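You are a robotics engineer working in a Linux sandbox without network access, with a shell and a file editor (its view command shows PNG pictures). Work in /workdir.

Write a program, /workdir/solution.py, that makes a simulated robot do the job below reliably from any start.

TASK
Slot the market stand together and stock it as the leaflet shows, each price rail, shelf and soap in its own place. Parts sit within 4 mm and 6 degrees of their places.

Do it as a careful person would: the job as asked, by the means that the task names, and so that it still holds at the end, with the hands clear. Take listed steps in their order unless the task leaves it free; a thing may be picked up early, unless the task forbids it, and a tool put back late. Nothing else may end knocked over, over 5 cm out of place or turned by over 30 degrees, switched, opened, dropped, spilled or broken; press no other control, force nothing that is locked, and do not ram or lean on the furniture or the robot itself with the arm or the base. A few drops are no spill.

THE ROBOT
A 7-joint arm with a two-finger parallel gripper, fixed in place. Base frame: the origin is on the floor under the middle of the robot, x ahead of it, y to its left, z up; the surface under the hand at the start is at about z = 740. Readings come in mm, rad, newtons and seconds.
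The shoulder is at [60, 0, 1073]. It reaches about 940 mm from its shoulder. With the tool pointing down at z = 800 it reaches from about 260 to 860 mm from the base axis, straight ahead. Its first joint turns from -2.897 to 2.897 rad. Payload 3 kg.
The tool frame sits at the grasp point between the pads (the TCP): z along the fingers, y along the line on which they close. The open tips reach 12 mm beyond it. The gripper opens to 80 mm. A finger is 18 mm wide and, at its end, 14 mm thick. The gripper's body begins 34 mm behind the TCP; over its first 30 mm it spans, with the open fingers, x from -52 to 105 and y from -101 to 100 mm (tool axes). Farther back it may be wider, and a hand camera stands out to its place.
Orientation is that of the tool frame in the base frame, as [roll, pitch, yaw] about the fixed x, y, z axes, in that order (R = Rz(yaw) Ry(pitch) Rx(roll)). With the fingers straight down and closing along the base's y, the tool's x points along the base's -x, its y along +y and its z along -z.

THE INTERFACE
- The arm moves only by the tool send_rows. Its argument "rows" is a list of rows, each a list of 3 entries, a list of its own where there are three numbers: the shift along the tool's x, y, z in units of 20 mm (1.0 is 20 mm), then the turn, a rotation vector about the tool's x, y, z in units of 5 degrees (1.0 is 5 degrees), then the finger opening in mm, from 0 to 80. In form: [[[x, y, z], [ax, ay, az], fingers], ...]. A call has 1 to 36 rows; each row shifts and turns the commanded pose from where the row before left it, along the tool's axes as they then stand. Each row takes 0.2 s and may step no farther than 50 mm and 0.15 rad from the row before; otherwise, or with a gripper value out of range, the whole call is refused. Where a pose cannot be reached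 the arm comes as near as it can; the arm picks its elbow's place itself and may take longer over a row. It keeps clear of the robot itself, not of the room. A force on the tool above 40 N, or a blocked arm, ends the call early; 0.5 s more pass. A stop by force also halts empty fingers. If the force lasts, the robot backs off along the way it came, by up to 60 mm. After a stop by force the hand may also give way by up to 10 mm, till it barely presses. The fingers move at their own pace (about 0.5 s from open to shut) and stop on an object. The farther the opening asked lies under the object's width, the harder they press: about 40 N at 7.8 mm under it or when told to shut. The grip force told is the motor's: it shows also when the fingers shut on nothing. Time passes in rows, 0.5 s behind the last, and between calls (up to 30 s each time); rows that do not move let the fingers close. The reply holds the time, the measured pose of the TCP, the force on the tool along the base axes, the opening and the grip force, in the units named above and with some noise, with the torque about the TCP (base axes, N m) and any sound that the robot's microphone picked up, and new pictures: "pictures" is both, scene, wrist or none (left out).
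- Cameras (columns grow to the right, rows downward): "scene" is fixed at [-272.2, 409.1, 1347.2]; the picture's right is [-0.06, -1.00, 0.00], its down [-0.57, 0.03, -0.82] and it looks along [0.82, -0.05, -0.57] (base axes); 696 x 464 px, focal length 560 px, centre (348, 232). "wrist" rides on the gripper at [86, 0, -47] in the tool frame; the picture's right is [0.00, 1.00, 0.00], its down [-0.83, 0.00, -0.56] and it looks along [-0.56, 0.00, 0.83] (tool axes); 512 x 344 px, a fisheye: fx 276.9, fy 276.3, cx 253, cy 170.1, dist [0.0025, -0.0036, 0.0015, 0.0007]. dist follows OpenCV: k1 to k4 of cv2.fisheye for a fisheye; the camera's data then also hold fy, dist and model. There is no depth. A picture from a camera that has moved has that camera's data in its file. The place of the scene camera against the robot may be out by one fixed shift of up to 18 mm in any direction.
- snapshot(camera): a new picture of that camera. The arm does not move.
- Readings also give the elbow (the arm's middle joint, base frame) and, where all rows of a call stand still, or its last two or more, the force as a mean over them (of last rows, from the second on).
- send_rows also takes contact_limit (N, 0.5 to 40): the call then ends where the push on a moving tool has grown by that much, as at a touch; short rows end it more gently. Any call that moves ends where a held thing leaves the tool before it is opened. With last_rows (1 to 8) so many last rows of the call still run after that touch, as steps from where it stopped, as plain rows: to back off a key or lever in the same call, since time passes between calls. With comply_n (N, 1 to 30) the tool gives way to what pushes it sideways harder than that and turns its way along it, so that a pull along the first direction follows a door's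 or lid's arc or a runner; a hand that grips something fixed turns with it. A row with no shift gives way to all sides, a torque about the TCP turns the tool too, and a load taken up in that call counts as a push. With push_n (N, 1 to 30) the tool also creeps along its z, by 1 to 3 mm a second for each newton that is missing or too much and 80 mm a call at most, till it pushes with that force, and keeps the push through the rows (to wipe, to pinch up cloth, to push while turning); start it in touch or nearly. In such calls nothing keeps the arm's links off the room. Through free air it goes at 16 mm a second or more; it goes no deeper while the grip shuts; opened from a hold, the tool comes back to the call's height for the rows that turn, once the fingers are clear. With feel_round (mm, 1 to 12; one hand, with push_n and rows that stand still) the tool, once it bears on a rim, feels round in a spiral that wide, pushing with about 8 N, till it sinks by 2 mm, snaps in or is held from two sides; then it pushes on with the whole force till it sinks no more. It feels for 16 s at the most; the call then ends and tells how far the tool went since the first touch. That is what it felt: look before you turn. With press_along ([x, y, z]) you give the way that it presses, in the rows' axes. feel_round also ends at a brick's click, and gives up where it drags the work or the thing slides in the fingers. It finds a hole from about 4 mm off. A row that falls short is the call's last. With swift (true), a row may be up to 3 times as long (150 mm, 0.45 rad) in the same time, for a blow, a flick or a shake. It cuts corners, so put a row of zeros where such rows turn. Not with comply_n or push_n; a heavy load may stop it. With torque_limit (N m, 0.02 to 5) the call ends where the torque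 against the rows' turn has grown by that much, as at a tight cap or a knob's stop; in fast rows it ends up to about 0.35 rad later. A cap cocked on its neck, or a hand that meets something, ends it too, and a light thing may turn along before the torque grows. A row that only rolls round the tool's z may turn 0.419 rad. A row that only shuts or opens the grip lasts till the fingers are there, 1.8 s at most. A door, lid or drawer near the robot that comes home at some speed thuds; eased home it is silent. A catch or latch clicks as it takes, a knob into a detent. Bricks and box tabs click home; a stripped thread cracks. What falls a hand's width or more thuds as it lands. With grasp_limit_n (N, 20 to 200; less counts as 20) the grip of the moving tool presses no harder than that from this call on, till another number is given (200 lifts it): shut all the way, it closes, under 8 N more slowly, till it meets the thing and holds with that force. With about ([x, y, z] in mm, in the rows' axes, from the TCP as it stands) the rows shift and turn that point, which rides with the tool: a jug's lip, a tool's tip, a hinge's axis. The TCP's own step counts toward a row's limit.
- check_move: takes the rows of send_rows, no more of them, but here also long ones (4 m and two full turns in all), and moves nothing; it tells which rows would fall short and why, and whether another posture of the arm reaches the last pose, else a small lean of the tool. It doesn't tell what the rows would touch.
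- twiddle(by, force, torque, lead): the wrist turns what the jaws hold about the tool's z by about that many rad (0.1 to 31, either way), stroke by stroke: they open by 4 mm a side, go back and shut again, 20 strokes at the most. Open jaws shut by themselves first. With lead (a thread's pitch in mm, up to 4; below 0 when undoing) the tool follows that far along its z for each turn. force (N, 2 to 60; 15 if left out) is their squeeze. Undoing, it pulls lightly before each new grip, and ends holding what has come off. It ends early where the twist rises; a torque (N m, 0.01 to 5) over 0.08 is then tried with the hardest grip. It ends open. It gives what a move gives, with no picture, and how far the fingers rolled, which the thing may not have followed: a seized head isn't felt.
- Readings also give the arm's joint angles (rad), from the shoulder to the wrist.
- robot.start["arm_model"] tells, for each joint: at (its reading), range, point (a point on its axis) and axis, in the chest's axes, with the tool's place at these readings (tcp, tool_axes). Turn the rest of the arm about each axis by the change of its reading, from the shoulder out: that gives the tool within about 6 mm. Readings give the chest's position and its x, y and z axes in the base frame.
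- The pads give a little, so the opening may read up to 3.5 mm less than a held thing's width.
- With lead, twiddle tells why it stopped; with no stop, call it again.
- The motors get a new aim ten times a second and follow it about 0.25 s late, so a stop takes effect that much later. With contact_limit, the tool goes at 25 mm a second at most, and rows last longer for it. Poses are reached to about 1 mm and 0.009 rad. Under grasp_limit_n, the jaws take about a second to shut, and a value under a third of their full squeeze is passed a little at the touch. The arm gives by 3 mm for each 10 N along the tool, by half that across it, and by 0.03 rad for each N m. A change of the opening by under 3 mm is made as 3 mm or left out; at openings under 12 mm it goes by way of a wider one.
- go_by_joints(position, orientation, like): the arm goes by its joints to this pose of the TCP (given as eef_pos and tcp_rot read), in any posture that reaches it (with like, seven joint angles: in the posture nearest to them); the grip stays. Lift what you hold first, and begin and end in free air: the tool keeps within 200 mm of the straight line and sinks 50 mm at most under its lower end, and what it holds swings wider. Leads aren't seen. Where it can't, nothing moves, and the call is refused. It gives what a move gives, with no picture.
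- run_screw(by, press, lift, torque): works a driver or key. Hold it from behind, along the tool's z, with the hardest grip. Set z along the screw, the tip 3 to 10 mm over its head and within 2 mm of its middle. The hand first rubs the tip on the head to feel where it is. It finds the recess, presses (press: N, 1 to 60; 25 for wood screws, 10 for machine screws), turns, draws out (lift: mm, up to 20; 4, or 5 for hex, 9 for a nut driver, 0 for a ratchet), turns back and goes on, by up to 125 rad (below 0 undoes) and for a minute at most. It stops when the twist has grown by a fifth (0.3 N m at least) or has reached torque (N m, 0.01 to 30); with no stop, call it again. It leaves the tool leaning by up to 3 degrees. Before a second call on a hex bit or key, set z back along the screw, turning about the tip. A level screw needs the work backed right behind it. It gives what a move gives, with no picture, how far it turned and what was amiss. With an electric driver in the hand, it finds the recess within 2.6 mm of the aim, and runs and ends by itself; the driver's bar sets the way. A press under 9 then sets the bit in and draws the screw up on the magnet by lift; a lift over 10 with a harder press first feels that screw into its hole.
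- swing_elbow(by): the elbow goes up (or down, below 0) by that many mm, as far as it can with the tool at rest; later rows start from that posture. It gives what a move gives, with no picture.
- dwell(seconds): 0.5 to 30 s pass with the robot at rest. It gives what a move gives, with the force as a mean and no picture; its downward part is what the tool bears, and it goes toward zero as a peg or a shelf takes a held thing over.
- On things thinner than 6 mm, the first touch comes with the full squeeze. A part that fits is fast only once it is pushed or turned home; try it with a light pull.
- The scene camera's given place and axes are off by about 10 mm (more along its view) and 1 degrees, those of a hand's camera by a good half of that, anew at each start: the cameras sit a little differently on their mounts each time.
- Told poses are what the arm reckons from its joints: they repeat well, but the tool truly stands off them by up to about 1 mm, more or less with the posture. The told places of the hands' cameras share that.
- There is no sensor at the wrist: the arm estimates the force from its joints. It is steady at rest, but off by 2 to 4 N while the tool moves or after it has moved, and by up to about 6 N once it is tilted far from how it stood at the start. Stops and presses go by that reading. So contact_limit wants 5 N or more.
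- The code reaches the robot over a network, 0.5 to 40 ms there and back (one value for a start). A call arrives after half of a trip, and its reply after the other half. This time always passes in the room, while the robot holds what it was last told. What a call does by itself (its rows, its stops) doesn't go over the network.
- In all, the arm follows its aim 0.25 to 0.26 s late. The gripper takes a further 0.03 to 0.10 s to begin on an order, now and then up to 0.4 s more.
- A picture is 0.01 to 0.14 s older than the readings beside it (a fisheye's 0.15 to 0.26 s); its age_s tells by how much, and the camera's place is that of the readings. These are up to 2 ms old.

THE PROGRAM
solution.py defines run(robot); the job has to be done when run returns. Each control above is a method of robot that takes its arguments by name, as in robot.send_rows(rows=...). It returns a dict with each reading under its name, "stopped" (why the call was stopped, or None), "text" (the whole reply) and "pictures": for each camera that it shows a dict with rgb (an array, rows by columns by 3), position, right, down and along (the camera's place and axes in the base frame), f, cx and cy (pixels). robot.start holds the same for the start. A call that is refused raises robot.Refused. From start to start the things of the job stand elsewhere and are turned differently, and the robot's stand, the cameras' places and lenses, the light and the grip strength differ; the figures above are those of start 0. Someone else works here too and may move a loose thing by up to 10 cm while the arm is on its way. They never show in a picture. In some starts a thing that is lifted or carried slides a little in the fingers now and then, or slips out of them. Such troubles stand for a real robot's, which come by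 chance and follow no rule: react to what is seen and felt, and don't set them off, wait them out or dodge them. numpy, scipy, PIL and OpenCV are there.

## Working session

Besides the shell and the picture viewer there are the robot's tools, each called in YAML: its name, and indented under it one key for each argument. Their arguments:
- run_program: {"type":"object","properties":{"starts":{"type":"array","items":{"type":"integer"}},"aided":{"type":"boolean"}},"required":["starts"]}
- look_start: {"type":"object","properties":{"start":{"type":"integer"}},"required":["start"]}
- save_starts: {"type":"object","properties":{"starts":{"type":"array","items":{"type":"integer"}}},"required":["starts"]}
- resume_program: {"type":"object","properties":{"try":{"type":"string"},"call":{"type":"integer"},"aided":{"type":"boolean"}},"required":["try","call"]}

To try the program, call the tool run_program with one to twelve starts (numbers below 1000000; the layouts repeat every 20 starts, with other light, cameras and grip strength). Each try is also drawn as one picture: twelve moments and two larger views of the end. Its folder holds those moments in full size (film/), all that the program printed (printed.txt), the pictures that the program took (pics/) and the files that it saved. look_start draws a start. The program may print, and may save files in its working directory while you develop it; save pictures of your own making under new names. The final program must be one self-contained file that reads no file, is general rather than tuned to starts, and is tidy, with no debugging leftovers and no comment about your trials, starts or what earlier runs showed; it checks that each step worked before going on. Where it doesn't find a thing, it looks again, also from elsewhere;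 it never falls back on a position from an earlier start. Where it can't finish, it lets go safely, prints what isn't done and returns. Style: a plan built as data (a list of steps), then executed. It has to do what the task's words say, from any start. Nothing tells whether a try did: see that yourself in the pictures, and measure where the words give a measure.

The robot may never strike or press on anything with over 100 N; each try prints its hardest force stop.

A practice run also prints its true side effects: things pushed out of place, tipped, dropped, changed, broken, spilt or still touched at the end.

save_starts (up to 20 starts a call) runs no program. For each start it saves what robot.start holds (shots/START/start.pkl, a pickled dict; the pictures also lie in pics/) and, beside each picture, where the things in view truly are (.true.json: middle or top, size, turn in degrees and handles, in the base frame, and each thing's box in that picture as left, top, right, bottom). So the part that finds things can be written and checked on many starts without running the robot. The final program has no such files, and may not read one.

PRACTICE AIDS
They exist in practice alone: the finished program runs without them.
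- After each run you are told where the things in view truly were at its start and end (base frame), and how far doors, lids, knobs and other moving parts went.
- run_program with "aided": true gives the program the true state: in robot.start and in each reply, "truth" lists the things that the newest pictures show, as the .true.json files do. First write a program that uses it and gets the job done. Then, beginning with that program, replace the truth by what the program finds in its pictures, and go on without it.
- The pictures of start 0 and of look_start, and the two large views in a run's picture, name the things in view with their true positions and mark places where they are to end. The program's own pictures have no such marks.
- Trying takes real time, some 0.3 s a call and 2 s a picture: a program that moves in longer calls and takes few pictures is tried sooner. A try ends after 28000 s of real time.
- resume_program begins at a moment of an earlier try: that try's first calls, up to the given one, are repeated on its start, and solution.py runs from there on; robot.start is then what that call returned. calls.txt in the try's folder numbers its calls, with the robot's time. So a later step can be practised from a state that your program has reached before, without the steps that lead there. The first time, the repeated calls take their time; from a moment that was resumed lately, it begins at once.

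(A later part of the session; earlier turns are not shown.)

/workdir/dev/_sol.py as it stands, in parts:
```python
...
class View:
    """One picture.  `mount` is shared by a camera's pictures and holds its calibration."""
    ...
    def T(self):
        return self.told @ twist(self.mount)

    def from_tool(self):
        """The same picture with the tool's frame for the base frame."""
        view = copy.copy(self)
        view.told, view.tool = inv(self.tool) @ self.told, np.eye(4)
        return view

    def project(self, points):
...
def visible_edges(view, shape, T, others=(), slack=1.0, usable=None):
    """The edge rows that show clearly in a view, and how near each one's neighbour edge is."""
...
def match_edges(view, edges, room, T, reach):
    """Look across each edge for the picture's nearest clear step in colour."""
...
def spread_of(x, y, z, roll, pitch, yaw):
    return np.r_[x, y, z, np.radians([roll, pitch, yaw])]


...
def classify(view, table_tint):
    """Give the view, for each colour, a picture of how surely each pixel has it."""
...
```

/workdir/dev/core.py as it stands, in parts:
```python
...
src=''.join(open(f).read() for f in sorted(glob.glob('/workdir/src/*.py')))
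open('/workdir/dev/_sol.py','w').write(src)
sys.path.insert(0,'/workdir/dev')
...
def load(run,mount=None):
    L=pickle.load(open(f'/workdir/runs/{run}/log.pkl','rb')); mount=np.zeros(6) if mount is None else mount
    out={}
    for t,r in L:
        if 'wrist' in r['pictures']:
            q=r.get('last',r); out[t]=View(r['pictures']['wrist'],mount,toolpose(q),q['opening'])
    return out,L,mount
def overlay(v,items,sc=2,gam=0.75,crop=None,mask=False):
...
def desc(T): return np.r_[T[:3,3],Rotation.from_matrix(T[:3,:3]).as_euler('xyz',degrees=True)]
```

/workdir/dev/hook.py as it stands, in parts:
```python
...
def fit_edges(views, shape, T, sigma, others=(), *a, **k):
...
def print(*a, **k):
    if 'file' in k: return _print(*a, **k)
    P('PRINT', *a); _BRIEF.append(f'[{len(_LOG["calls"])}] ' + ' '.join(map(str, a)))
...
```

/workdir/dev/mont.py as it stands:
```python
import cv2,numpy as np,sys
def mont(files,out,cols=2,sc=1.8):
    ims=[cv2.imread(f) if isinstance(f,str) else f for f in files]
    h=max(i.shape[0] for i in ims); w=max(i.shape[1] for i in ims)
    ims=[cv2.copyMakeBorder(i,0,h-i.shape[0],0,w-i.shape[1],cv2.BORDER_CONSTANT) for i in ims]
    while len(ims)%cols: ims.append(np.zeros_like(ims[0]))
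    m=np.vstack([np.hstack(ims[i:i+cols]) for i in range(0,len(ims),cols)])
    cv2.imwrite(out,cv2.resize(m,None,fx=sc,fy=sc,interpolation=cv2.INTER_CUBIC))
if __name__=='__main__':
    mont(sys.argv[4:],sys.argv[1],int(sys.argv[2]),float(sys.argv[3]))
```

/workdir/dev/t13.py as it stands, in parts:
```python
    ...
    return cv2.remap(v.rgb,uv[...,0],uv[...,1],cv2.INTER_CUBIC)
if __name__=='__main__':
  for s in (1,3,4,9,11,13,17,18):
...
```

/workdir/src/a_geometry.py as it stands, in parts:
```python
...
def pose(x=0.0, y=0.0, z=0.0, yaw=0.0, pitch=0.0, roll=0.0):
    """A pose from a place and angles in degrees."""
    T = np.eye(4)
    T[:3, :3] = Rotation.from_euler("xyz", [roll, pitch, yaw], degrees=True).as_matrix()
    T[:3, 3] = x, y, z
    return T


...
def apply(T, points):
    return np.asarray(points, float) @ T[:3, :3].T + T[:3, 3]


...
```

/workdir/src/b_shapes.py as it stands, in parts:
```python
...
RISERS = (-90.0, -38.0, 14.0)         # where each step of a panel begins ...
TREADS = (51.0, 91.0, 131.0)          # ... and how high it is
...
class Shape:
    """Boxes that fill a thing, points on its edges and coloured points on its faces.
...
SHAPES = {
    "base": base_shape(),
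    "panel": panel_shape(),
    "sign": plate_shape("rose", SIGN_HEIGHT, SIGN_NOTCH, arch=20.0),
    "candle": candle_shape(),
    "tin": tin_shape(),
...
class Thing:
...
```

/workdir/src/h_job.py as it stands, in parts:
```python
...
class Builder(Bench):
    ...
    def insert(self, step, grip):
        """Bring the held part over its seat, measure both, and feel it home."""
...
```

```bash
cd /workdir && cat > dev/show.py <<'EOF'
"""python dev/show.py RUN [fN | vN | fN:x0,y0,x1,y1]... -> v/show.png   (fN: overlay of fit N; vN: plain view)"""
import sys,glob,pickle
sys.path.insert(0,'/workdir/dev')
from core import *
class Log:
    def __init__(s,run):
        s.dir=sorted(glob.glob(f'/workdir/runs/{run}*'))[0]; s.L=pickle.load(open(s.dir+'/log.pkl','rb')); s.mount=s.L['mount']; s._v={}
    def view(s,n):
        if n not in s._v:
            shot,tool,op,call=s.L['views'][n]; v=View(shot,s.mount,tool,op); classify(v,s.L['tint']); v.n=n; s._v[n]=v
        return s._v[n]
    def fit(s,n):
        f=s.L['fits'][n]
        shape=SHAPES[f['name']] if f['name']!='stand' else Shape(f['shape'][0],f['shape'][1].astype(float))
        views=[s.view(i).from_tool() if f['hand'] else s.view(i) for i in f['views']]
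        others=[Thing(k,Shape(b,np.zeros((0,6,3))),T) for k,T,b in f['others']]
        return f,shape,views,others
if __name__=='__main__':
    G=Log(sys.argv[1]); ims=[]; cols=2; sc=2
    for a in sys.argv[2:]:
        if a.startswith('c='): cols=int(a[2:]); continue
        if a.startswith('s='): sc=int(a[2:]); continue
        crop=None
        if ':' in a: a,c=a.split(':'); crop=[int(x) for x in c.split(',')]
        if a[0]=='v': im=overlay(G.view(int(a[1:])),[],sc=sc,crop=crop)
        else:
            f,shape,views,others=G.fit(int(a[1:])); im=overlay(views[-1],[(shape,f['T'],others)],sc=sc,crop=crop)
        cv2.putText(im,a,(5,20),0,0.7,(0,255,255),2); ims.append(im)
    mont(ims,'/workdir/v/show.png',min(cols,len(ims)),1)
EOF
python dev/show.py 007 f98 f100 f101 f114; sed -n 1,150p runs/007*/trace.txt | grep -v "fit#[0-9]* base" | cut -c1-200 | sed -n 8,200p
```

```text
[29 47s]  -> read_leaflet [[tin,soap,candle],[green,pink,blue]]
[29 47s] place_base
[29 47s] attempt panel
[29 47s]  take panel grip[  0.  39. 128.   0. -28.  90.] [705.  281.7 743.8   0.   -0.1 -47.5]
[31 68s]   grip (80,) -> 80.1 0.0 F [2.3, -2.0, -0.1]
[34 71s]   fit#21 panel  [v7] share 0.91 n 167 moved [-0.38  0.06  0.41  0.11  0.02 -0.1 ] sd [0.29 0.65 0.3  0.22 0.16 0.18]
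[34 71s]   find_again panel
[37 75s]    fit#22 panel  [v8] share 0.51 n 35 moved [-2.23  5.33  0.01 -0.02 -0.04 -1.02] sd [0.68 0.73 0.49 0.29 0.29 0.39]
[37 75s]    fit#23 panel  [v8] share 0.60 n 157 moved [ 0.6   1.82  0.11 -0.03  0.15  0.07] sd [0.33 0.67 0.48 0.28 0.16 0.15]
[37 75s]    fit#24 panel  [v8] share 0.61 n 179 moved [ 1.81 -2.14  0.01 -0.06 -0.05 -1.28] sd [0.28 0.72 0.5  0.2  0.16 0.18]
[37 75s]    fit#25 panel  [v8] share 0.50 n 130 moved [ 0.32 -2.21  0.04  0.04  0.02  0.71] sd [0.47 0.9  0.5  0.22 0.25 0.25]
[37 75s]    fit#26 panel  [v8] share 0.25 n 29 moved [ 2.19 -0.23 -0.01  0.03 -0.09  2.09] sd [0.7  1.43 0.5  0.29 0.26 0.37]
[37 75s]    fit#27 panel  [v8] share 0.42 n 131 moved [-0.36  2.02 -0.05 -0.02 -0.06 -0.97] sd [0.33 0.63 0.5  0.29 0.19 0.15]
[37 75s] PRINT panel: the panel has been moved
[38 75s] !! None | out of reach, approached as far as the arm can: row 2 (row 2: the arm is stretched; short by 11.0 mm and 0.0 rad)
[38 76s] attempt panel
[38 76s]  take panel grip[  0.  39. 128.   0. -28.  90.] [740.2 243.3 744.    0.   -0.1 -47.5]
[40 78s]   grip (80,) -> 80.1 0.1 F [0.9, -1.8, 0.3]
[43 82s]   fit#28 panel  [v9] share 0.91 n 160 moved [-0.38 -0.43  0.2   0.    0.05 -0.11] sd [0.2  0.62 0.29 0.21 0.08 0.1 ]
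[43 82s]   find_again panel
[46 85s]    fit#29 panel  [v10] share 0.88 n 290 moved [-0.69 -0.14  0.11 -0.   -0.02 -0.59] sd [0.29 0.49 0.4  0.26 0.15 0.12]
[46 85s]    fit#30 panel  [v10] share 0.52 n 120 moved [-0.05 -1.    0.02 -0.09  0.11  0.67] sd [0.33 1.21 0.5  0.22 0.16 0.17]
[46 85s]    fit#31 panel  [v10] share 0.52 n 126 moved [-5.38 -8.85  0.05  0.12  0.17 -2.57] sd [0.3  0.94 0.5  0.21 0.18 0.18]
[46 85s]    fit#32 panel  [v10] share 0.82 n 101 moved [-1.88 -1.45  0.05 -0.22  0.08 -1.11] sd [0.54 0.85 0.49 0.25 0.26 0.37]
[46 85s]    fit#33 panel  [v10] share 0.94 n 120 moved [ 0.48  0.84 -0.03 -0.01  0.13 -0.33] sd [1.19 1.54 0.5  0.3  0.13 0.71]
[46 85s]    fit#34 panel  [v10] share 0.84 n 163 moved [-0.62  1.11 -0.03  0.1   0.21  1.19] sd [0.35 0.96 0.5  0.25 0.19 0.17]
[46 85s] PRINT panel: the panel has been moved
[47 87s] attempt panel
[47 87s]  take panel grip[  0.  39. 128.   0. -28.  90.] [739.4 243.1 744.6   0.    0.  -47.5]
[49 89s]   grip (80,) -> 80.1 0.1 F [0.9, -3.2, 1.4]
[52 92s]   fit#35 panel  [v11] share 0.84 n 149 moved [-0.45 -0.31 -0.23 -0.24  0.08 -0.13] sd [0.21 0.67 0.31 0.24 0.08 0.1 ]
[52 92s]   find_again panel
[55 95s]    fit#36 panel  [v12] share 0.92 n 305 moved [-1.2  -1.96  0.    0.06  0.01 -0.82] sd [0.29 0.47 0.4  0.25 0.15 0.12]
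[55 95s]    fit#37 panel  [v12] share 0.61 n 139 moved [ 4.59 -4.62  0.01 -0.21  0.07  1.37] sd [0.34 1.21 0.5  0.22 0.16 0.18]
[55 95s]    fit#38 panel  [v12] share 0.97 n 155 moved [ 0.2  -4.74  0.01  0.02  0.13 -0.67] sd [0.39 1.56 0.5  0.3  0.22 0.23]
[55 95s]    fit#39 panel  [v12] share 0.78 n 87 moved [-1.41  1.45 -0.13  0.06  0.01 -1.16] sd [0.57 0.57 0.49 0.18 0.28 0.41]
[55 95s]    fit#40 panel  [v12] share 0.46 n 108 moved [ 2.64 -1.18  0.    0.28  0.25  1.76] sd [0.46 0.95 0.5  0.21 0.21 0.24]
[55 95s]    fit#41 panel  [v12] share 0.70 n 87 moved [-2.09  0.5  -0.06  0.07  0.14 -0.66] sd [0.56 0.95 0.5  0.26 0.28 0.39]
[55 95s] PRINT panel: the panel has been moved
[56 97s] attempt panel
[56 97s]  take panel grip[  0.  39. 128.   0. -28.  90.] [740.1 243.6 744.5   0.    0.  -47.5]
[58 99s]   grip (80,) -> 80.1 0.1 F [0.3, -1.8, 1.0]
[61 102s]   fit#42 panel  [v13] share 0.87 n 153 moved [-0.56 -1.18  0.06 -0.08  0.11  0.  ] sd [0.2  0.64 0.32 0.25 0.08 0.1 ]
[63 104s]   grip (26,) -> 26.4 0.1 F [1.6, -1.4, 1.2]
[66 106s]   fit#43 panel  [v14] share 0.88 n 151 moved [-0.02  0.49  0.43  0.09  0.07  0.04] sd [0.16 0.6  0.18 0.26 0.08 0.06]
[71 112s]   feel free start-goal [ 0.03  0.05 23.2 ] end-goal [ 0.23  0.05 -0.1 ] rot 0.34 F [1.0, -0.6, 0.4] M [-0.07, 0.25, 0.19]
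[77 118s]   grip (0, 200.0) -> 5.9 35.9 F [0.6, -1.6, 1.4]
[78 120s]  insert panel grip[  0.  39. 128.   0. -28.  90.]
[81 127s]   fit#44 panel HELD [v15] share 0.77 n 109 moved [-0.11  0.3  -0.12 -0.34 -0.01 -0.2 ] sd [0.1  0.23 0.2  0.41 0.07 0.07]
[81 127s]   fit#45 stand  [v15] share 1.00 n 119 moved [-0.36  0.24  0.06  0.    0.   -0.03] sd [0.23 0.3  0.27 0.1  0.09 0.16]
[88 133s]   fit#46 panel HELD [v16] share 0.78 n 108 moved [ 0.16  0.37 -0.11 -0.3   0.04  0.04] sd [0.1  0.22 0.17 0.37 0.07 0.07]
[88 133s]   fit#47 stand  [v16] share 1.00 n 115 moved [ 0.08  0.51 -0.09 -0.    0.03 -0.04] sd [0.17 0.37 0.29 0.1  0.08 0.13]
[93 139s]   feel TOUCH start-goal [ 0.38  0.83 21.02] end-goal [-0.22 -0.07 16.82] rot 0.38 F [1.5, -0.7, 0.3] M [-0.05, 0.27, 0.04]
[100 144s]   fit#48 panel HELD [v17] share 0.78 n 108 moved [ 0.01 -0.01  0.22 -0.02  0.01 -0.05] sd [0.1  0.23 0.19 0.38 0.07 0.07]
[100 144s]   fit#49 stand  [v17] share 1.00 n 116 moved [ 0.14  0.48  0.02  0.    0.02 -0.06] sd [0.17 0.36 0.28 0.1  0.08 0.13]
[105 150s]   feel TOUCH start-goal [-0.35 -0.46 22.16] end-goal [-0.75 -0.86 16.16] rot 0.13 F [1.4, -1.5, 0.6] M [0.11, 0.49, 0.18]
[112 156s]   fit#50 panel HELD [v18] share 0.77 n 107 moved [-0.04 -0.53 -0.11  0.08  0.05  0.1 ] sd [0.1  0.22 0.21 0.37 0.07 0.07]
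[112 156s]   fit#51 stand  [v18] share 1.00 n 115 moved [ 0.14  0.22  0.05  0.    0.02 -0.06] sd [0.17 0.37 0.29 0.1  0.08 0.13]
[117 162s]   feel TOUCH start-goal [ 0.7   0.09 21.9 ] end-goal [ 0.2   0.59 18.6 ] rot 0.3 F [0.6, -2.5, 2.0] M [-0.2, 0.35, 0.26]
[124 167s]   fit#52 panel HELD [v19] share 0.78 n 108 moved [ 0.12  0.27  0.07  0.07 -0.05 -0.  ] sd [0.1  0.23 0.2  0.39 0.07 0.07]
[124 167s]   fit#53 stand  [v19] share 1.00 n 116 moved [ 0.02  0.48 -0.03  0.    0.03 -0.05] sd [0.17 0.36 0.28 0.1  0.08 0.13]
[129 175s]   feel TOUCH start-goal [-0.27  0.13 21.84] end-goal [0.33 0.23 4.34] rot 0.29 F [0.2, -0.4, 0.5] M [-0.25, 0.11, -0.01]
[130 176s]  let_go grip[  0.  39. 128.   0. -28.  90.]
[132 178s]   grip (26,) -> 26.0 0.1 F [0.7, 0.2, -0.1]
[135 181s]  grip (80,) -> 79.6 0.1 F [1.5, -2.3, -1.6]
[138 184s]  sits panel v20
[138 184s]   fit#54 stand  [v20] share 0.92 n 610 moved [ 0.04  0.08  0.29 -0.07 -0.03 -0.01] sd [0.1  0.12 0.17 0.07 0.06 0.07]
[138 184s]   fit#55 panel  [v20] share 0.90 n 393 moved [0.15 0.05 1.22 0.19 0.02 0.02] sd [0.32 0.47 0.3  0.29 0.17 0.11]
[138 184s]   -> sits True
[138 184s] attempt panel
[138 184s]  take panel grip[  0.  39. 128.   0. -28.  90.] [715.8 291.4 744.6   0.    0.  -48.6]
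[140 187s]   grip (80,) -> 79.6 0.1 F [0.9, -1.2, 0.8]
[143 191s]   fit#56 panel  [v21] share 0.67 n 117 moved [ 0.02 -2.76  0.15  0.12  0.1   1.42] sd [0.26 0.77 0.32 0.25 0.09 0.13]
[143 191s]   find_again panel
[146 194s]    fit#57 panel  [v22] share 0.90 n 285 moved [-1.3  -0.13  0.1   0.02  0.01 -1.1 ] sd [0.29 0.47 0.41 0.25 0.15 0.12]
[146 194s]    fit#58 panel  [v22] share 0.55 n 166 moved [-0.8  -1.48 -0.11  0.12  0.18 -0.82] sd [0.33 0.57 0.47 0.27 0.16 0.14]
[146 194s]    fit#59 panel  [v22] share 0.70 n 167 moved [ 0.81 -2.9  -0.02 -0.07  0.29  0.04] sd [0.36 1.02 0.5  0.21 0.16 0.17]
[146 194s]    fit#60 panel  [v22] share 0.75 n 194 moved [ 2.62 -0.47  0.    0.04 -0.13  0.7 ] sd [0.3  1.14 0.5  0.24 0.17 0.19]
[146 194s]    fit#61 panel  [v22] share 0.45 n 120 moved [ 1.91  0.35  0.02 -0.01 -0.1   1.14] sd [0.39 1.18 0.5  0.27 0.2  0.21]
[146 194s]    fit#62 panel  [v22] share 0.72 n 169 moved [-2.68  1.6   0.01 -0.02 -0.23 -1.3 ] sd [0.29 1.63 0.5  0.29 0.16 0.16]
[146 194s] PRINT panel: the panel has been moved
[147 195s] attempt panel
[147 195s]  take panel grip[  0.  39. 128.   0. -28.  90.] [704.4 281.8 744.6   0.    0.  -47.5]
[149 197s]   grip (80,) -> 79.6 0.1 F [1.2, -1.1, 1.6]
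[152 200s]   fit#63 panel  [v23] share 0.88 n 151 moved [-0.28 -0.55 -0.15 -0.04 -0.01 -0.14] sd [0.2  0.78 0.36 0.24 0.08 0.1 ]
[154 203s]   grip (26,) -> 26.0 0.0 F [2.1, -2.9, 0.6]
[157 205s]   fit#64 panel  [v24] share 0.85 n 147 moved [ 0.11  0.43  0.42  0.09 -0.04  0.06] sd [0.16 0.6  0.19 0.26 0.08 0.06]
[162 211s]   feel free start-goal [-0.78  0.04 24.2 ] end-goal [ 0.72 -0.66  0.1 ] rot 0.3 F [2.0, -0.4, -0.3] M [-0.01, 0.43, 0.14]
[168 217s]   grip (0, 200.0) -> 5.9 35.6 F [1.5, -1.9, 0.3]
[169 219s]  insert panel grip[  0.  39. 128.   0. -28.  90.]
[172 221s]   fit#65 panel HELD [v25] share 0.76 n 107 moved [ 0.09  0.49 -0.28 -0.36  0.04 -0.06] sd [0.1  0.23 0.17 0.33 0.07 0.07]
[172 221s]   fit#66 stand  [v25] share 0.97 n 135 moved [ 0.02 -0.16  0.48  0.04  0.01  0.15] sd [0.42 0.34 0.36 0.08 0.09 0.16]
[179 227s]   fit#67 panel HELD [v26] share 0.78 n 107 moved [ 0.16  0.03 -0.25 -0.06  0.02  0.04] sd [0.1  0.23 0.17 0.34 0.07 0.07]
[179 227s]   fit#68 stand  [v26] share 1.00 n 81 moved [ 0.46  0.55  0.2   0.01  0.   -0.04] sd [0.2  0.55 0.43 0.1  0.09 0.16]
[184 233s]   feel TOUCH start-goal [-0.23 -0.62 22.18] end-goal [-0.63 -0.62 15.98] rot 0.07 F [2.2, -1.4, 1.5] M [-0.06, 0.52, 0.18]
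[191 239s]   fit#69 panel HELD [v27] share 0.78 n 109 moved [ 0.07  0.23  0.28  0.09  0.03 -0.02] sd [0.1  0.23 0.18 0.36 0.07 0.07]
[191 239s]   fit#70 stand  [v27] share 1.00 n 81 moved [ 0.29  0.83  0.27  0.01  0.03 -0.13] sd [0.2  0.55 0.43 0.1  0.09 0.16]
[196 244s]   feel TOUCH start-goal [-0.16  0.17 21.62] end-goal [-0.06  0.37 16.92] rot 0.27 F [2.0, -2.6, 0.6] M [-0.05, 0.22, 0.16]
[203 250s]   fit#71 panel HELD [v28] share 0.78 n 109 moved [-0.3  -0.03 -0.26 -0.04 -0.01 -0.04] sd [0.1  0.22 0.17 0.33 0.07 0.07]
[203 250s]   fit#72 stand  [v28] share 1.00 n 97 moved [ 0.28  0.67  0.22  0.01 -0.    0.02] sd [0.19 0.55 0.43 0.1  0.09 0.14]
[208 256s]   feel TOUCH start-goal [-0.16  0.07 21.76] end-goal [ 0.14  0.17 17.86] rot 0.12 F [0.6, -2.0, 0.9] M [0.06, 0.28, 0.1]
[215 262s]   fit#73 panel HELD [v29] share 0.78 n 109 moved [-0.08  0.07 -0.05  0.08 -0.   -0.06] sd [0.1  0.23 0.17 0.34 0.07 0.07]
[215 262s]   fit#74 stand  [v29] share 1.00 n 97 moved [ 0.09  0.63  0.2   0.01  0.04 -0.15] sd [0.19 0.55 0.43 0.1  0.09 0.14]
[220 269s]   feel free start-goal [ 0.3   0.92 22.4 ] end-goal [-0.1   0.22  3.9 ] rot 0.06 F [3.1, -0.7, 7.2] M [-0.29, 0.49, 0.23]
[221 270s]  let_go grip[  0.  39. 128.   0. -28.  90.]
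[223 272s]   grip (26,) -> 26.0 0.1 F [1.2, -1.7, 0.5]
[226 276s]  grip (80,) -> 79.6 0.1 F [1.2, -1.0, 1.2]
[229 279s]  sits panel v30
[229 279s]   fit#75 stand  [v30] share 0.91 n 876 moved [ 0.26 -0.2   1.23 -0.07  0.03 -0.12] sd [0.1  0.11 0.14 0.06 0.05 0.04]
[229 279s]   fit#76 panel  [v30] share 0.87 n 284 moved [-0.01  1.19  1.27  1.19  0.09 -0.04] sd [0.25 0.63 0.37 0.37 0.14 0.1 ]
[229 279s]   -> sits True
[229 279s] attempt tin rail
[229 279s]  make_way tin rail [474.6 357.  761.5   0.    0.  -46. ]
[229 279s]   set_aside sign [hand,hand]
[229 279s]    take sign grip[ 37.   0.  71.   0.  -0. 180.] [664.3 118.4 744.9   0.4   0.  -52.7]
[231 281s]     grip (80,) -> 79.6 0.1 F [1.5, -2.2, 1.5]
[234 285s]     fit#77 sign  [v31] share 1.00 n 160 moved [-0.65 -0.3   0.13 -0.08  0.   -0.06] sd [1.3  0.34 0.47 0.25 0.29 0.05]
[236 288s]     grip (18,) -> 17.6 0.0 F [0.9, -0.1, 0.7]
[239 290s]     fit#78 sign  [v32] share 0.94 n 90 moved [ 0.77 -0.37 -0.07  0.17 -0.05 -0.04] sd [2.03 0.2  0.49 0.16 0.29 0.06]
[244 296s]     feel free start-goal [ 0.05 -0.2  23.64] end-goal [ 0.45 -0.2  -0.36] rot 0.35 F [1.6, -1.2, 1.6] M [-0.04, 0.21, 0.1]
[250 301s]     grip (0, 200.0) -> 5.9 36.1 F [0.9, -2.4, 2.5]
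[251 303s]    stand_at [ 832.8  153.2  740.5    0.     0.  -120. ] grip[ 37.   0.  71.   0.  -0. 180.]
```

View /workdir/v/show.png

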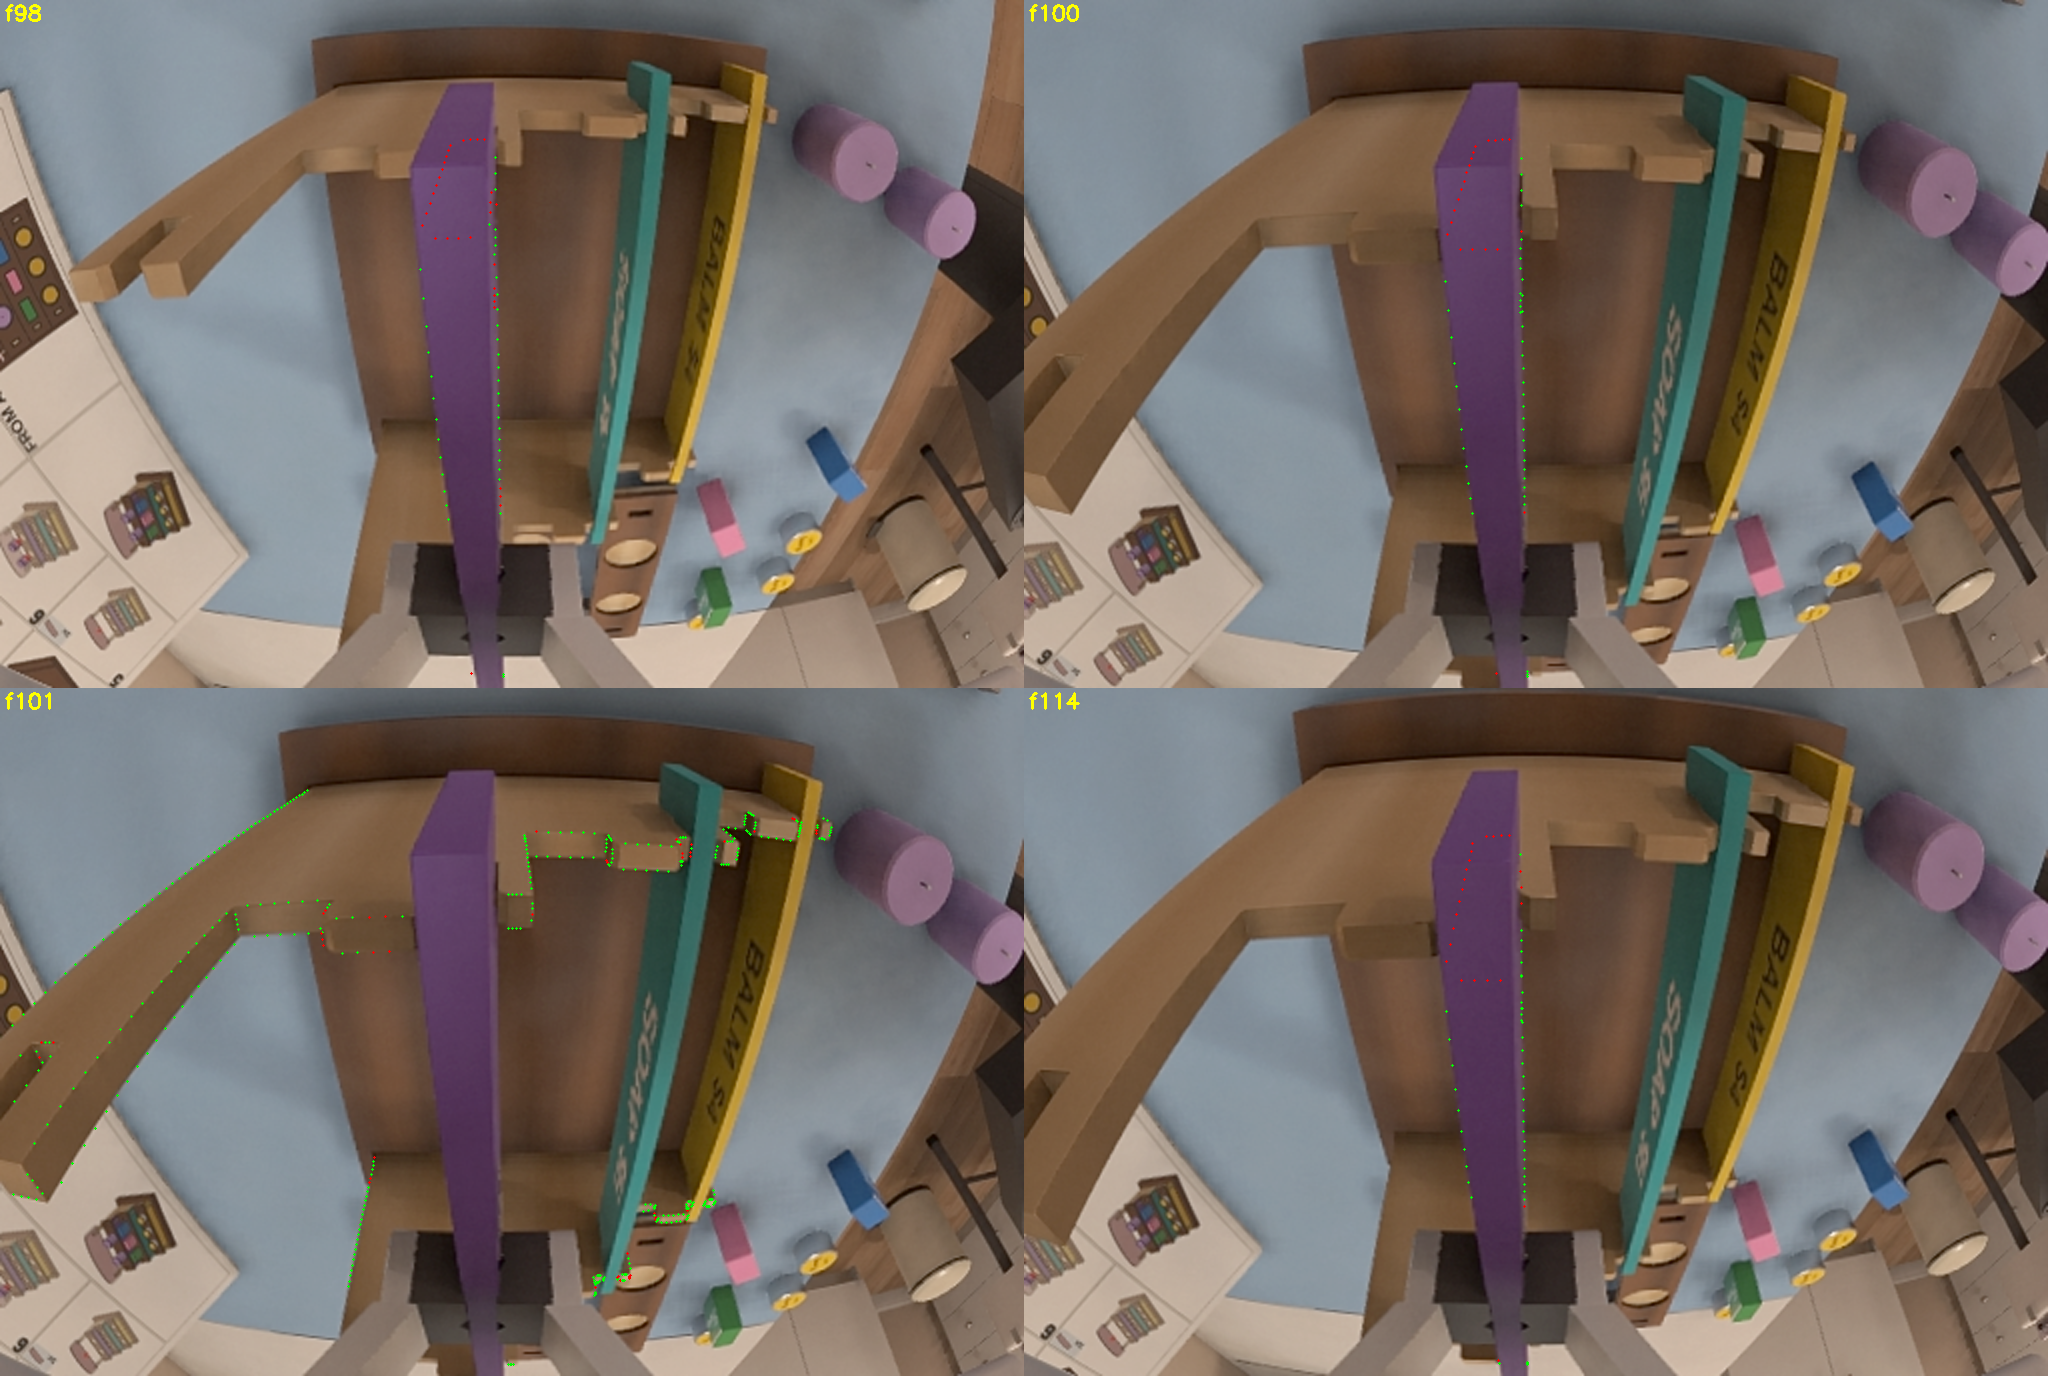

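```bash
cd /workdir && cat > /tmp/a.py <<'EOF'
import sys; sys.path.insert(0,'/workdir/dev')
from show import *
import json
G=Log('007')
for c in (93,105,117,129,184,208,220,299,415,461):
    n,k,r=G.L['calls'][c-1]; print(c,len(k['rows']),r['stopped'],'|',r['text'][:330].replace('\n',' / '))
for t in json.load(open(glob.glob('/workdir/shots/5/pics/*scene.true.json')[0]) ) if 0 else []: print(t)
print(glob.glob('/workdir/shots/5/*')+glob.glob('/workdir/shots/5/pics/*'))
EOF
python /tmp/a.py; cat shots/5/pics/*scene*.true.json | python -c "
import json,sys
d=json.load(sys.stdin)
d=d if isinstance(d,list) else d.get('things',d)
for t in d: print({k:v for k,v in t.items() if k!='box'})
" | cut -c1-200
```

```text
93 15 stopped in row 8: the force on the tool changed by as much as was asked; the commanded pose now lies on the row's line, as far along as the tool got | time_s: 138.6 / eef_pos: [494.0, 509.6, 886.4] / tcp_rot: [3.138, 0.494, -2.374] / force: [1.5, -0.7, 0.3] / torque: [-0.05, 0.27, 0.04] / opening: 5.9 / finger_force: 36.3 / joint angles: [0.689, 0.506, 0.119, 2.058, -0.602, 0.103, 0.595] / elbow: [226.7, 150.9, 1310.1] / joints allow a turn about the tool's z of: [2.793, -4.712] / chest position:
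105 15 stopped in row 8: the force on the tool changed by as much as was asked; the commanded pose now lies on the row's line, as far along as the tool got | time_s: 150.3 / eef_pos: [493.5, 508.8, 885.6] / tcp_rot: [-3.14, 0.499, -2.372] / force: [1.4, -1.5, 0.6] / torque: [0.11, 0.49, 0.18] / opening: 5.9 / finger_force: 35.5 / joint angles: [0.709, 0.506, 0.096, 2.061, -0.614, 0.094, 0.609] / elbow: [226.1, 151.9, 1310.0] / joints allow a turn about the tool's z of: [2.793, -4.712] / chest position: 
117 15 stopped in row 7: the force on the tool changed by as much as was asked; the commanded pose now lies on the row's line, as far along as the tool got | time_s: 161.7 / eef_pos: [495.6, 511.3, 888.2] / tcp_rot: [-3.14, 0.494, -2.37] / force: [0.6, -2.5, 2.0] / torque: [-0.2, 0.35, 0.26] / opening: 5.9 / finger_force: 35.7 / joint angles: [0.696, 0.508, 0.113, 2.051, -0.599, 0.112, 0.592] / elbow: [227.0, 151.9, 1309.0] / joints allow a turn about the tool's z of: [2.793, -4.712] / chest position: [
129 15 stopped in row 15: the force on the tool changed by as much as was asked; the commanded pose now lies on the row's line, as far along as the tool got | time_s: 174.9 / eef_pos: [493.7, 509.3, 873.8] / tcp_rot: [3.138, 0.494, -2.374] / force: [0.2, -0.4, 0.5] / torque: [-0.25, 0.11, -0.01] / opening: 5.9 / finger_force: 36.4 / joint angles: [0.721, 0.532, 0.082, 2.053, -0.613, 0.077, 0.611] / elbow: [228.9, 158.1, 1302.8] / joints allow a turn about the tool's z of: [2.793, -4.712] / chest position
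184 15 stopped in row 8: the force on the tool changed by as much as was asked; the commanded pose now lies on the row's line, as far along as the tool got | time_s: 233.1 / eef_pos: [626.9, 370.8, 885.7] / tcp_rot: [-3.14, 0.497, -2.37] / force: [2.2, -1.4, 1.5] / torque: [-0.06, 0.52, 0.18] / opening: 5.9 / finger_force: 35.4 / joint angles: [0.255, 0.541, 0.302, 2.056, -0.195, 0.086, -0.101] / elbow: [277.1, 82.1, 1303.0] / joints allow a turn about the tool's z of: [3.142, -4.189] / chest position: 
208 15 stopped in row 7: the force on the tool changed by as much as was asked; the commanded pose now lies on the row's line, as far along as the tool got | time_s: 255.8 / eef_pos: [628.6, 372.5, 887.6] / tcp_rot: [-3.141, 0.497, -2.37] / force: [0.6, -2.0, 0.9] / torque: [0.06, 0.28, 0.1] / opening: 5.9 / finger_force: 35.7 / joint angles: [0.255, 0.543, 0.305, 2.047, -0.195, 0.094, -0.101] / elbow: [277.0, 82.1, 1303.0] / joints allow a turn about the tool's z of: [3.142, -4.189] / chest position: [
220 15 None | time_s: 268.9 / eef_pos: [626.3, 370.4, 873.6] / tcp_rot: [-3.14, 0.494, -2.37] / force: [3.1, -0.7, 7.2] / torque: [-0.29, 0.49, 0.23] / opening: 5.9 / finger_force: 36.1 / joint angles: [0.272, 0.565, 0.283, 2.053, -0.202, 0.066, -0.098] / elbow: [281.0, 85.8, 1296.9] / joints allow a turn about the tool's z of: [3.142, -4.189] / chest position: 
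299 27 stopped in row 27: the force on the tool changed by as much as was asked; the commanded pose now lies on the row's line, as far along as the tool got | time_s: 363.6 / eef_pos: [500.4, 330.8, 791.0] / tcp_rot: [3.14, -0.005, -0.801] / force: [0.8, -1.8, 1.9] / torque: [0.07, 0.07, 0.15] / opening: 5.3 / finger_force: 36.2 / joint angles: [0.141, 0.569, 0.464, 2.173, -0.531, 0.51, -1.328] / elbow: [285.1, 68.9, 1299.0] / joints allow a turn about the tool's z of: [4.363, -2.618] / chest position: [
415 27 stopped in row 6: the force on the tool changed by as much as was asked; the commanded pose now lies on the row's line, as far along as the tool got | time_s: 501.4 / eef_pos: [576.9, 403.1, 905.2] / tcp_rot: [3.14, 0.037, -0.799] / force: [1.7, -2.6, 2.4] / torque: [0.05, 0.16, 0.01] / opening: 5.3 / finger_force: 35.5 / joint angles: [0.155, 0.597, 0.565, 1.773, -0.351, 0.885, -1.475] / elbow: [285.0, 80.0, 1295.0] / joints allow a turn about the tool's z of: [3.84, -2.443] / chest position: [-
461 27 stopped in row 5: the force on the tool changed by as much as was asked; the commanded pose now lies on the row's line, as far along as the tool got | time_s: 552.5 / eef_pos: [579.3, 404.5, 906.5] / tcp_rot: [3.133, 0.077, -0.797] / force: [1.9, 0.0, 1.3] / torque: [-0.25, 0.2, 0.15] / opening: 5.3 / finger_force: 36.1 / joint angles: [0.138, 0.613, 0.581, 1.752, -0.314, 0.902, -1.51] / elbow: [289.0, 78.0, 1292.1] / joints allow a turn about the tool's z of: [4.014, -2.443] / chest position: [-
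['/workdir/shots/5/start.pkl', '/workdir/shots/5/pics', '/workdir/shots/5/pics/000_wrist.true.json', '/workdir/shots/5/pics/000_scene.png', '/workdir/shots/5/pics/000_wrist.json', '/workdir/shots/5/pics/000_scene.json', '/workdir/shots/5/pics/000_scene.true.json', '/workdir/shots/5/pics/000_wrist.png']
{'name': 'stand base', 'centre': [533.0, 413.0, 750.0], 'size': [244.0, 200.0, 20.0], 'yaw': -46.0, 'tilt': 0, 'foot_top_z': [740.0, 760.0]}
{'name': 'stepped side panel', 'centre': [705.0, 282.0, 839.0], 'size': [6.0, 180.0, 191.0], 'yaw': -47.0, 'tilt': 0, 'foot_top_z': [744.0, 935.0]}
{'name': 'stepped side panel', 'centre': [740.0, 244.0, 839.0], 'size': [6.0, 180.0, 191.0], 'yaw': -47.0, 'tilt': 0, 'foot_top_z': [744.0, 935.0]}
{'name': 'price rail', 'centre': [611.0, 79.0, 761.0], 'size': [224.0, 6.0, 34.0], 'yaw': -53.0, 'tilt': 0, 'foot_top_z': [744.0, 778.0]}
{'name': 'price rail', 'centre': [638.0, 99.0, 761.0], 'size': [224.0, 6.0, 34.0], 'yaw': -53.0, 'tilt': 0, 'foot_top_z': [744.0, 778.0]}
{'name': 'price rail', 'centre': [585.0, 59.0, 761.0], 'size': [224.0, 6.0, 34.0], 'yaw': -53.0, 'tilt': 0, 'foot_top_z': [744.0, 778.0]}
{'name': 'arched sign', 'centre': [664.0, 119.0, 784.0], 'size': [224.0, 6.0, 80.0], 'yaw': -53.0, 'tilt': 0, 'foot_top_z': [744.0, 824.0]}
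{'name': 'tin shelf', 'centre': [335.0, 615.0, 758.0], 'size': [230.0, 50.0, 9.0], 'yaw': -44.0, 'tilt': 0, 'foot_top_z': [754.0, 763.0]}
{'name': 'soap shelf', 'centre': [390.0, 673.0, 758.0], 'size': [230.0, 50.0, 9.0], 'yaw': -44.0, 'tilt': 0, 'foot_top_z': [754.0, 763.0]}
{'name': 'candle shelf', 'centre': [280.0, 557.0, 758.0], 'size': [230.0, 50.0, 9.0], 'yaw': -44.0, 'tilt': 0, 'foot_top_z': [754.0, 763.0]}
{'name': 'balm tin', 'centre': [140.0, 558.0, 751.0], 'size': [36.0, 36.0, 22.0], 'yaw': -47.0, 'tilt': 0, 'foot_top_z': [740.0, 762.0]}
{'name': 'guest soap', 'centre': [182.0, 525.0, 763.0], 'size': [40.0, 20.0, 46.0], 'yaw': 138.0, 'tilt': 0, 'foot_top_z': [740.0, 786.0]}
{'name': 'balm tin', 'centre': [187.0, 424.0, 751.0], 'size': [36.0, 36.0, 22.0], 'yaw': -25.0, 'tilt': 0, 'foot_top_z': [740.0, 762.0]}
{'name': 'guest soap', 'centre': [294.0, 453.0, 763.0], 'size': [40.0, 20.0, 46.0], 'yaw': 163.0, 'tilt': 0, 'foot_top_z': [740.0, 786.0]}
{'name': 'balm tin', 'centre': [138.0, 473.0, 751.0], 'size': [36.0, 36.0, 22.0], 'yaw': -26.0, 'tilt': 0, 'foot_top_z': [740.0, 762.0]}
{'name': 'guest soap', 'centre': [268.0, 360.0, 763.0], 'size': [40.0, 20.0, 46.0], 'yaw': 3.0, 'tilt': 0, 'foot_top_z': [740.0, 786.0]}
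```

```bash
cd /workdir
python dev/show.py 007 f55:120,20,440,240 f94:90,20,410,240 s=3
```

```text
(no output)
```

View /workdir/v/show.png

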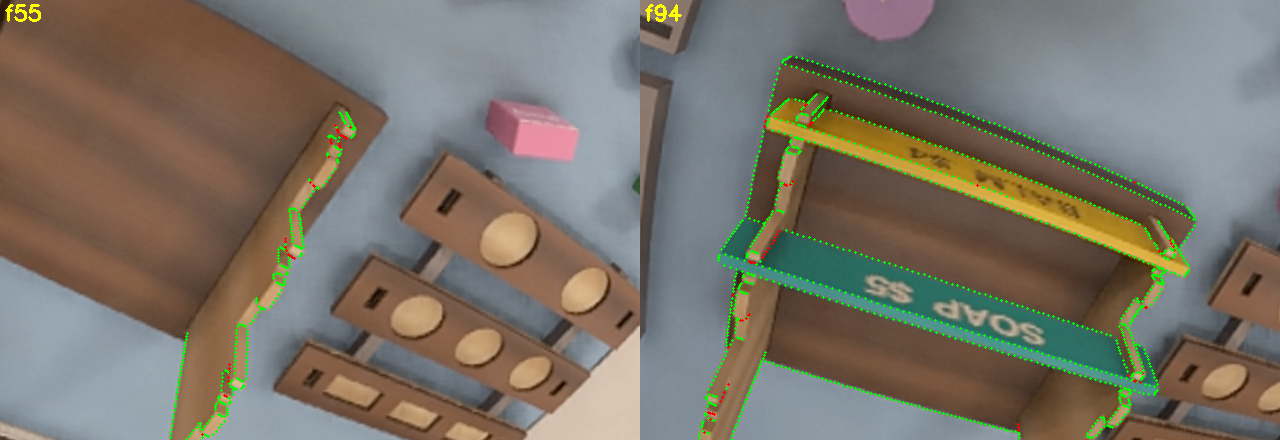

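```bash
cd /workdir && cat > dev/t18.py <<'EOF'
import sys; sys.path.insert(0,'/workdir/dev')
from show import *
from scipy.optimize import least_squares
G=Log('007'); m0=G.mount.copy()
base=[T for k,T,s in G.L['things'] if k=='base'][0]
P=SHAPES['panel']; B=SHAPES['base']
items=[]  # (view, body, edges, seen, normal, weight)
def add(v,body,shape,T,others):
    f=fit_edges([v],shape,T,spread_of(1.5,1.5,1.5,.3,.3,.3),others,reaches=(3,2,2))
    e,room=visible_edges(v,shape,f.T,others)
    if len(e)<20: return
    q,n,w=match_edges(v,e,room,f.T,2); ok=w>0.3
    items.append((v,body,e[ok],q[ok],n[ok],w[ok]))
seats=[pose(-96,0,4),pose(96,0,4)]
for n in range(0,7): add(G.view(n),0,B,base,[])
for fi in (45,47,54,66,68,75,83,85,86,91,93,94,99,101):
    f,shape,views,others=G.fit(fi); v=views[0]
    stand=[Thing(k,SHAPES[k],T) for k,T,s in G.L['things'] if s is not None]
    npan=0 if fi<54 else 1 if fi<75 else 2
    pans=[Thing('panel',P,base@s) for s in seats[:npan]]
    rails=[t for t in stand if 'rail' in t.kind][:(fi>=86)+(fi>=94)] 
    rails=sorted([t for t in stand if 'rail' in t.kind],key=lambda t:t.T[2,3])[:(fi>=86)+(fi>=94)]
    oth=[o for o in others if o.kind not in('base','panel')]
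    add(v,0,B,base,oth+pans+rails)
    for i,p in enumerate(pans): add(v,1+i,P,p.T,oth+rails+[Thing('base',B,base)]+[q for q in pans if q is not p])
def fields(e):
    p=e[:,0]; n=e[:,2:4]; y,z=p[:,1],p[:,2]
    hy=lambda s:(n[:,:,1]*s>0.9).any(1); up=(n[:,:,2]>0.9).any(1); near=lambda a,b:abs(a-b)<0.05
    F={}
    ey=np.array([0,1,0.]); ez=np.array([0,0,1.])
    for i,(r,t) in enumerate(zip(RISERS,TREADS)):
        if i: F[f'riser{i}']=(near(y,r)&hy(-1))[:,None]*ey
        F[f'tread{i}']=(near(z,t)&up)[:,None]*ez
    F['postY']=(near(y,66)&hy(-1))[:,None]*ey; F['postTop']=(near(z,191)&up)[:,None]*ez
    an=lambda a,l:np.any([near(a,b) for b in l],0)
    F['slotF']=(an(y,[r+9-3.3 for r in RISERS])&hy(1))[:,None]*ey; F['slotB']=(an(y,[r+9+3.3 for r in RISERS])&hy(-1))[:,None]*ey
    F['tabF']=(an(y,[r+17 for r in RISERS])&hy(-1))[:,None]*ey; F['tabB']=(an(y,[r+33 for r in RISERS])&hy(1))[:,None]*ey
    F['tabTop']=(an(z,[t+8 for t in TREADS])&up)[:,None]*ez
    F['pslotF']=(near(y,74.7)&hy(1))[:,None]*ey; F['pslotB']=(near(y,81.3)&hy(-1))[:,None]*ey
    F['halfthick']=np.sign(p[:,:1])*np.array([1,0,0.])*(abs(p[:,:1])>2.99)
    return F
names=list(fields(P.edges)); FF=[np.array(list(fields(e).values())) if b else None for v,b,e,*_ in items]
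def res(x,prior=True):
    G.mount[:]=m0+x[:6]*[1,1,1,.01,.01,.01]
    Tb=base@pose(x[6],x[7],x[8],x[9]); Ts=[Tb]+[Tb@seats[i]@pose(x[10+3*i],x[11+3*i],0,0,x[12+3*i]) for i in range(2)]
    out=[]
    for (v,b,e,q,n,w),F in zip(items,FF):
        p=e[:,0]+(np.tensordot(x[16:],F,1) if b else 0)
        out.append(((v.project(apply(Ts[b],p))-q)*n).sum(1)*w)
    return np.concatenate(out+[x/5])
s=least_squares(res,np.zeros(16+len(names)),loss='cauchy',f_scale=0.5,diff_step=None)
print('mount',m0[:3],np.degrees(m0[3:]),'d',s.x[:3],np.degrees(s.x[3:6]*.01)); print('base',desc(base),s.x[6:10],'panels',s.x[10:16])
print({k:round(v,2) for k,v in zip(names,s.x[16:].tolist())}); print('rms',np.median(abs(s.fun)),np.median(abs(res(0*s.x))))
EOF
python dev/t18.py
```

```text
mount [ 4.62 -5.11 -5.76] [0.04 0.03 0.33] d [ 0.09 -0.38 -0.16] [-0.04  0.01 -0.02]
base [532.51 413.03 740.5    0.     0.   -45.83] [-0.1   0.31  0.27 -0.13] panels [ 0.28 -0.24 -0.15  0.32 -0.48 -0.02]
{'tread0': 0.96, 'riser1': 0.1, 'tread1': 1.02, 'riser2': 0.27, 'tread2': 0.95, 'postY': 0.46, 'postTop': 0.99, 'slotF': -0.05, 'slotB': -0.04, 'tabF': 0.1, 'tabB': -0.09, 'tabTop': 0.7, 'pslotF': 0.13, 'pslotB': 0.32, 'halfthick': -0.04}
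rms 0.20727094002803037 0.4198680065763431
```

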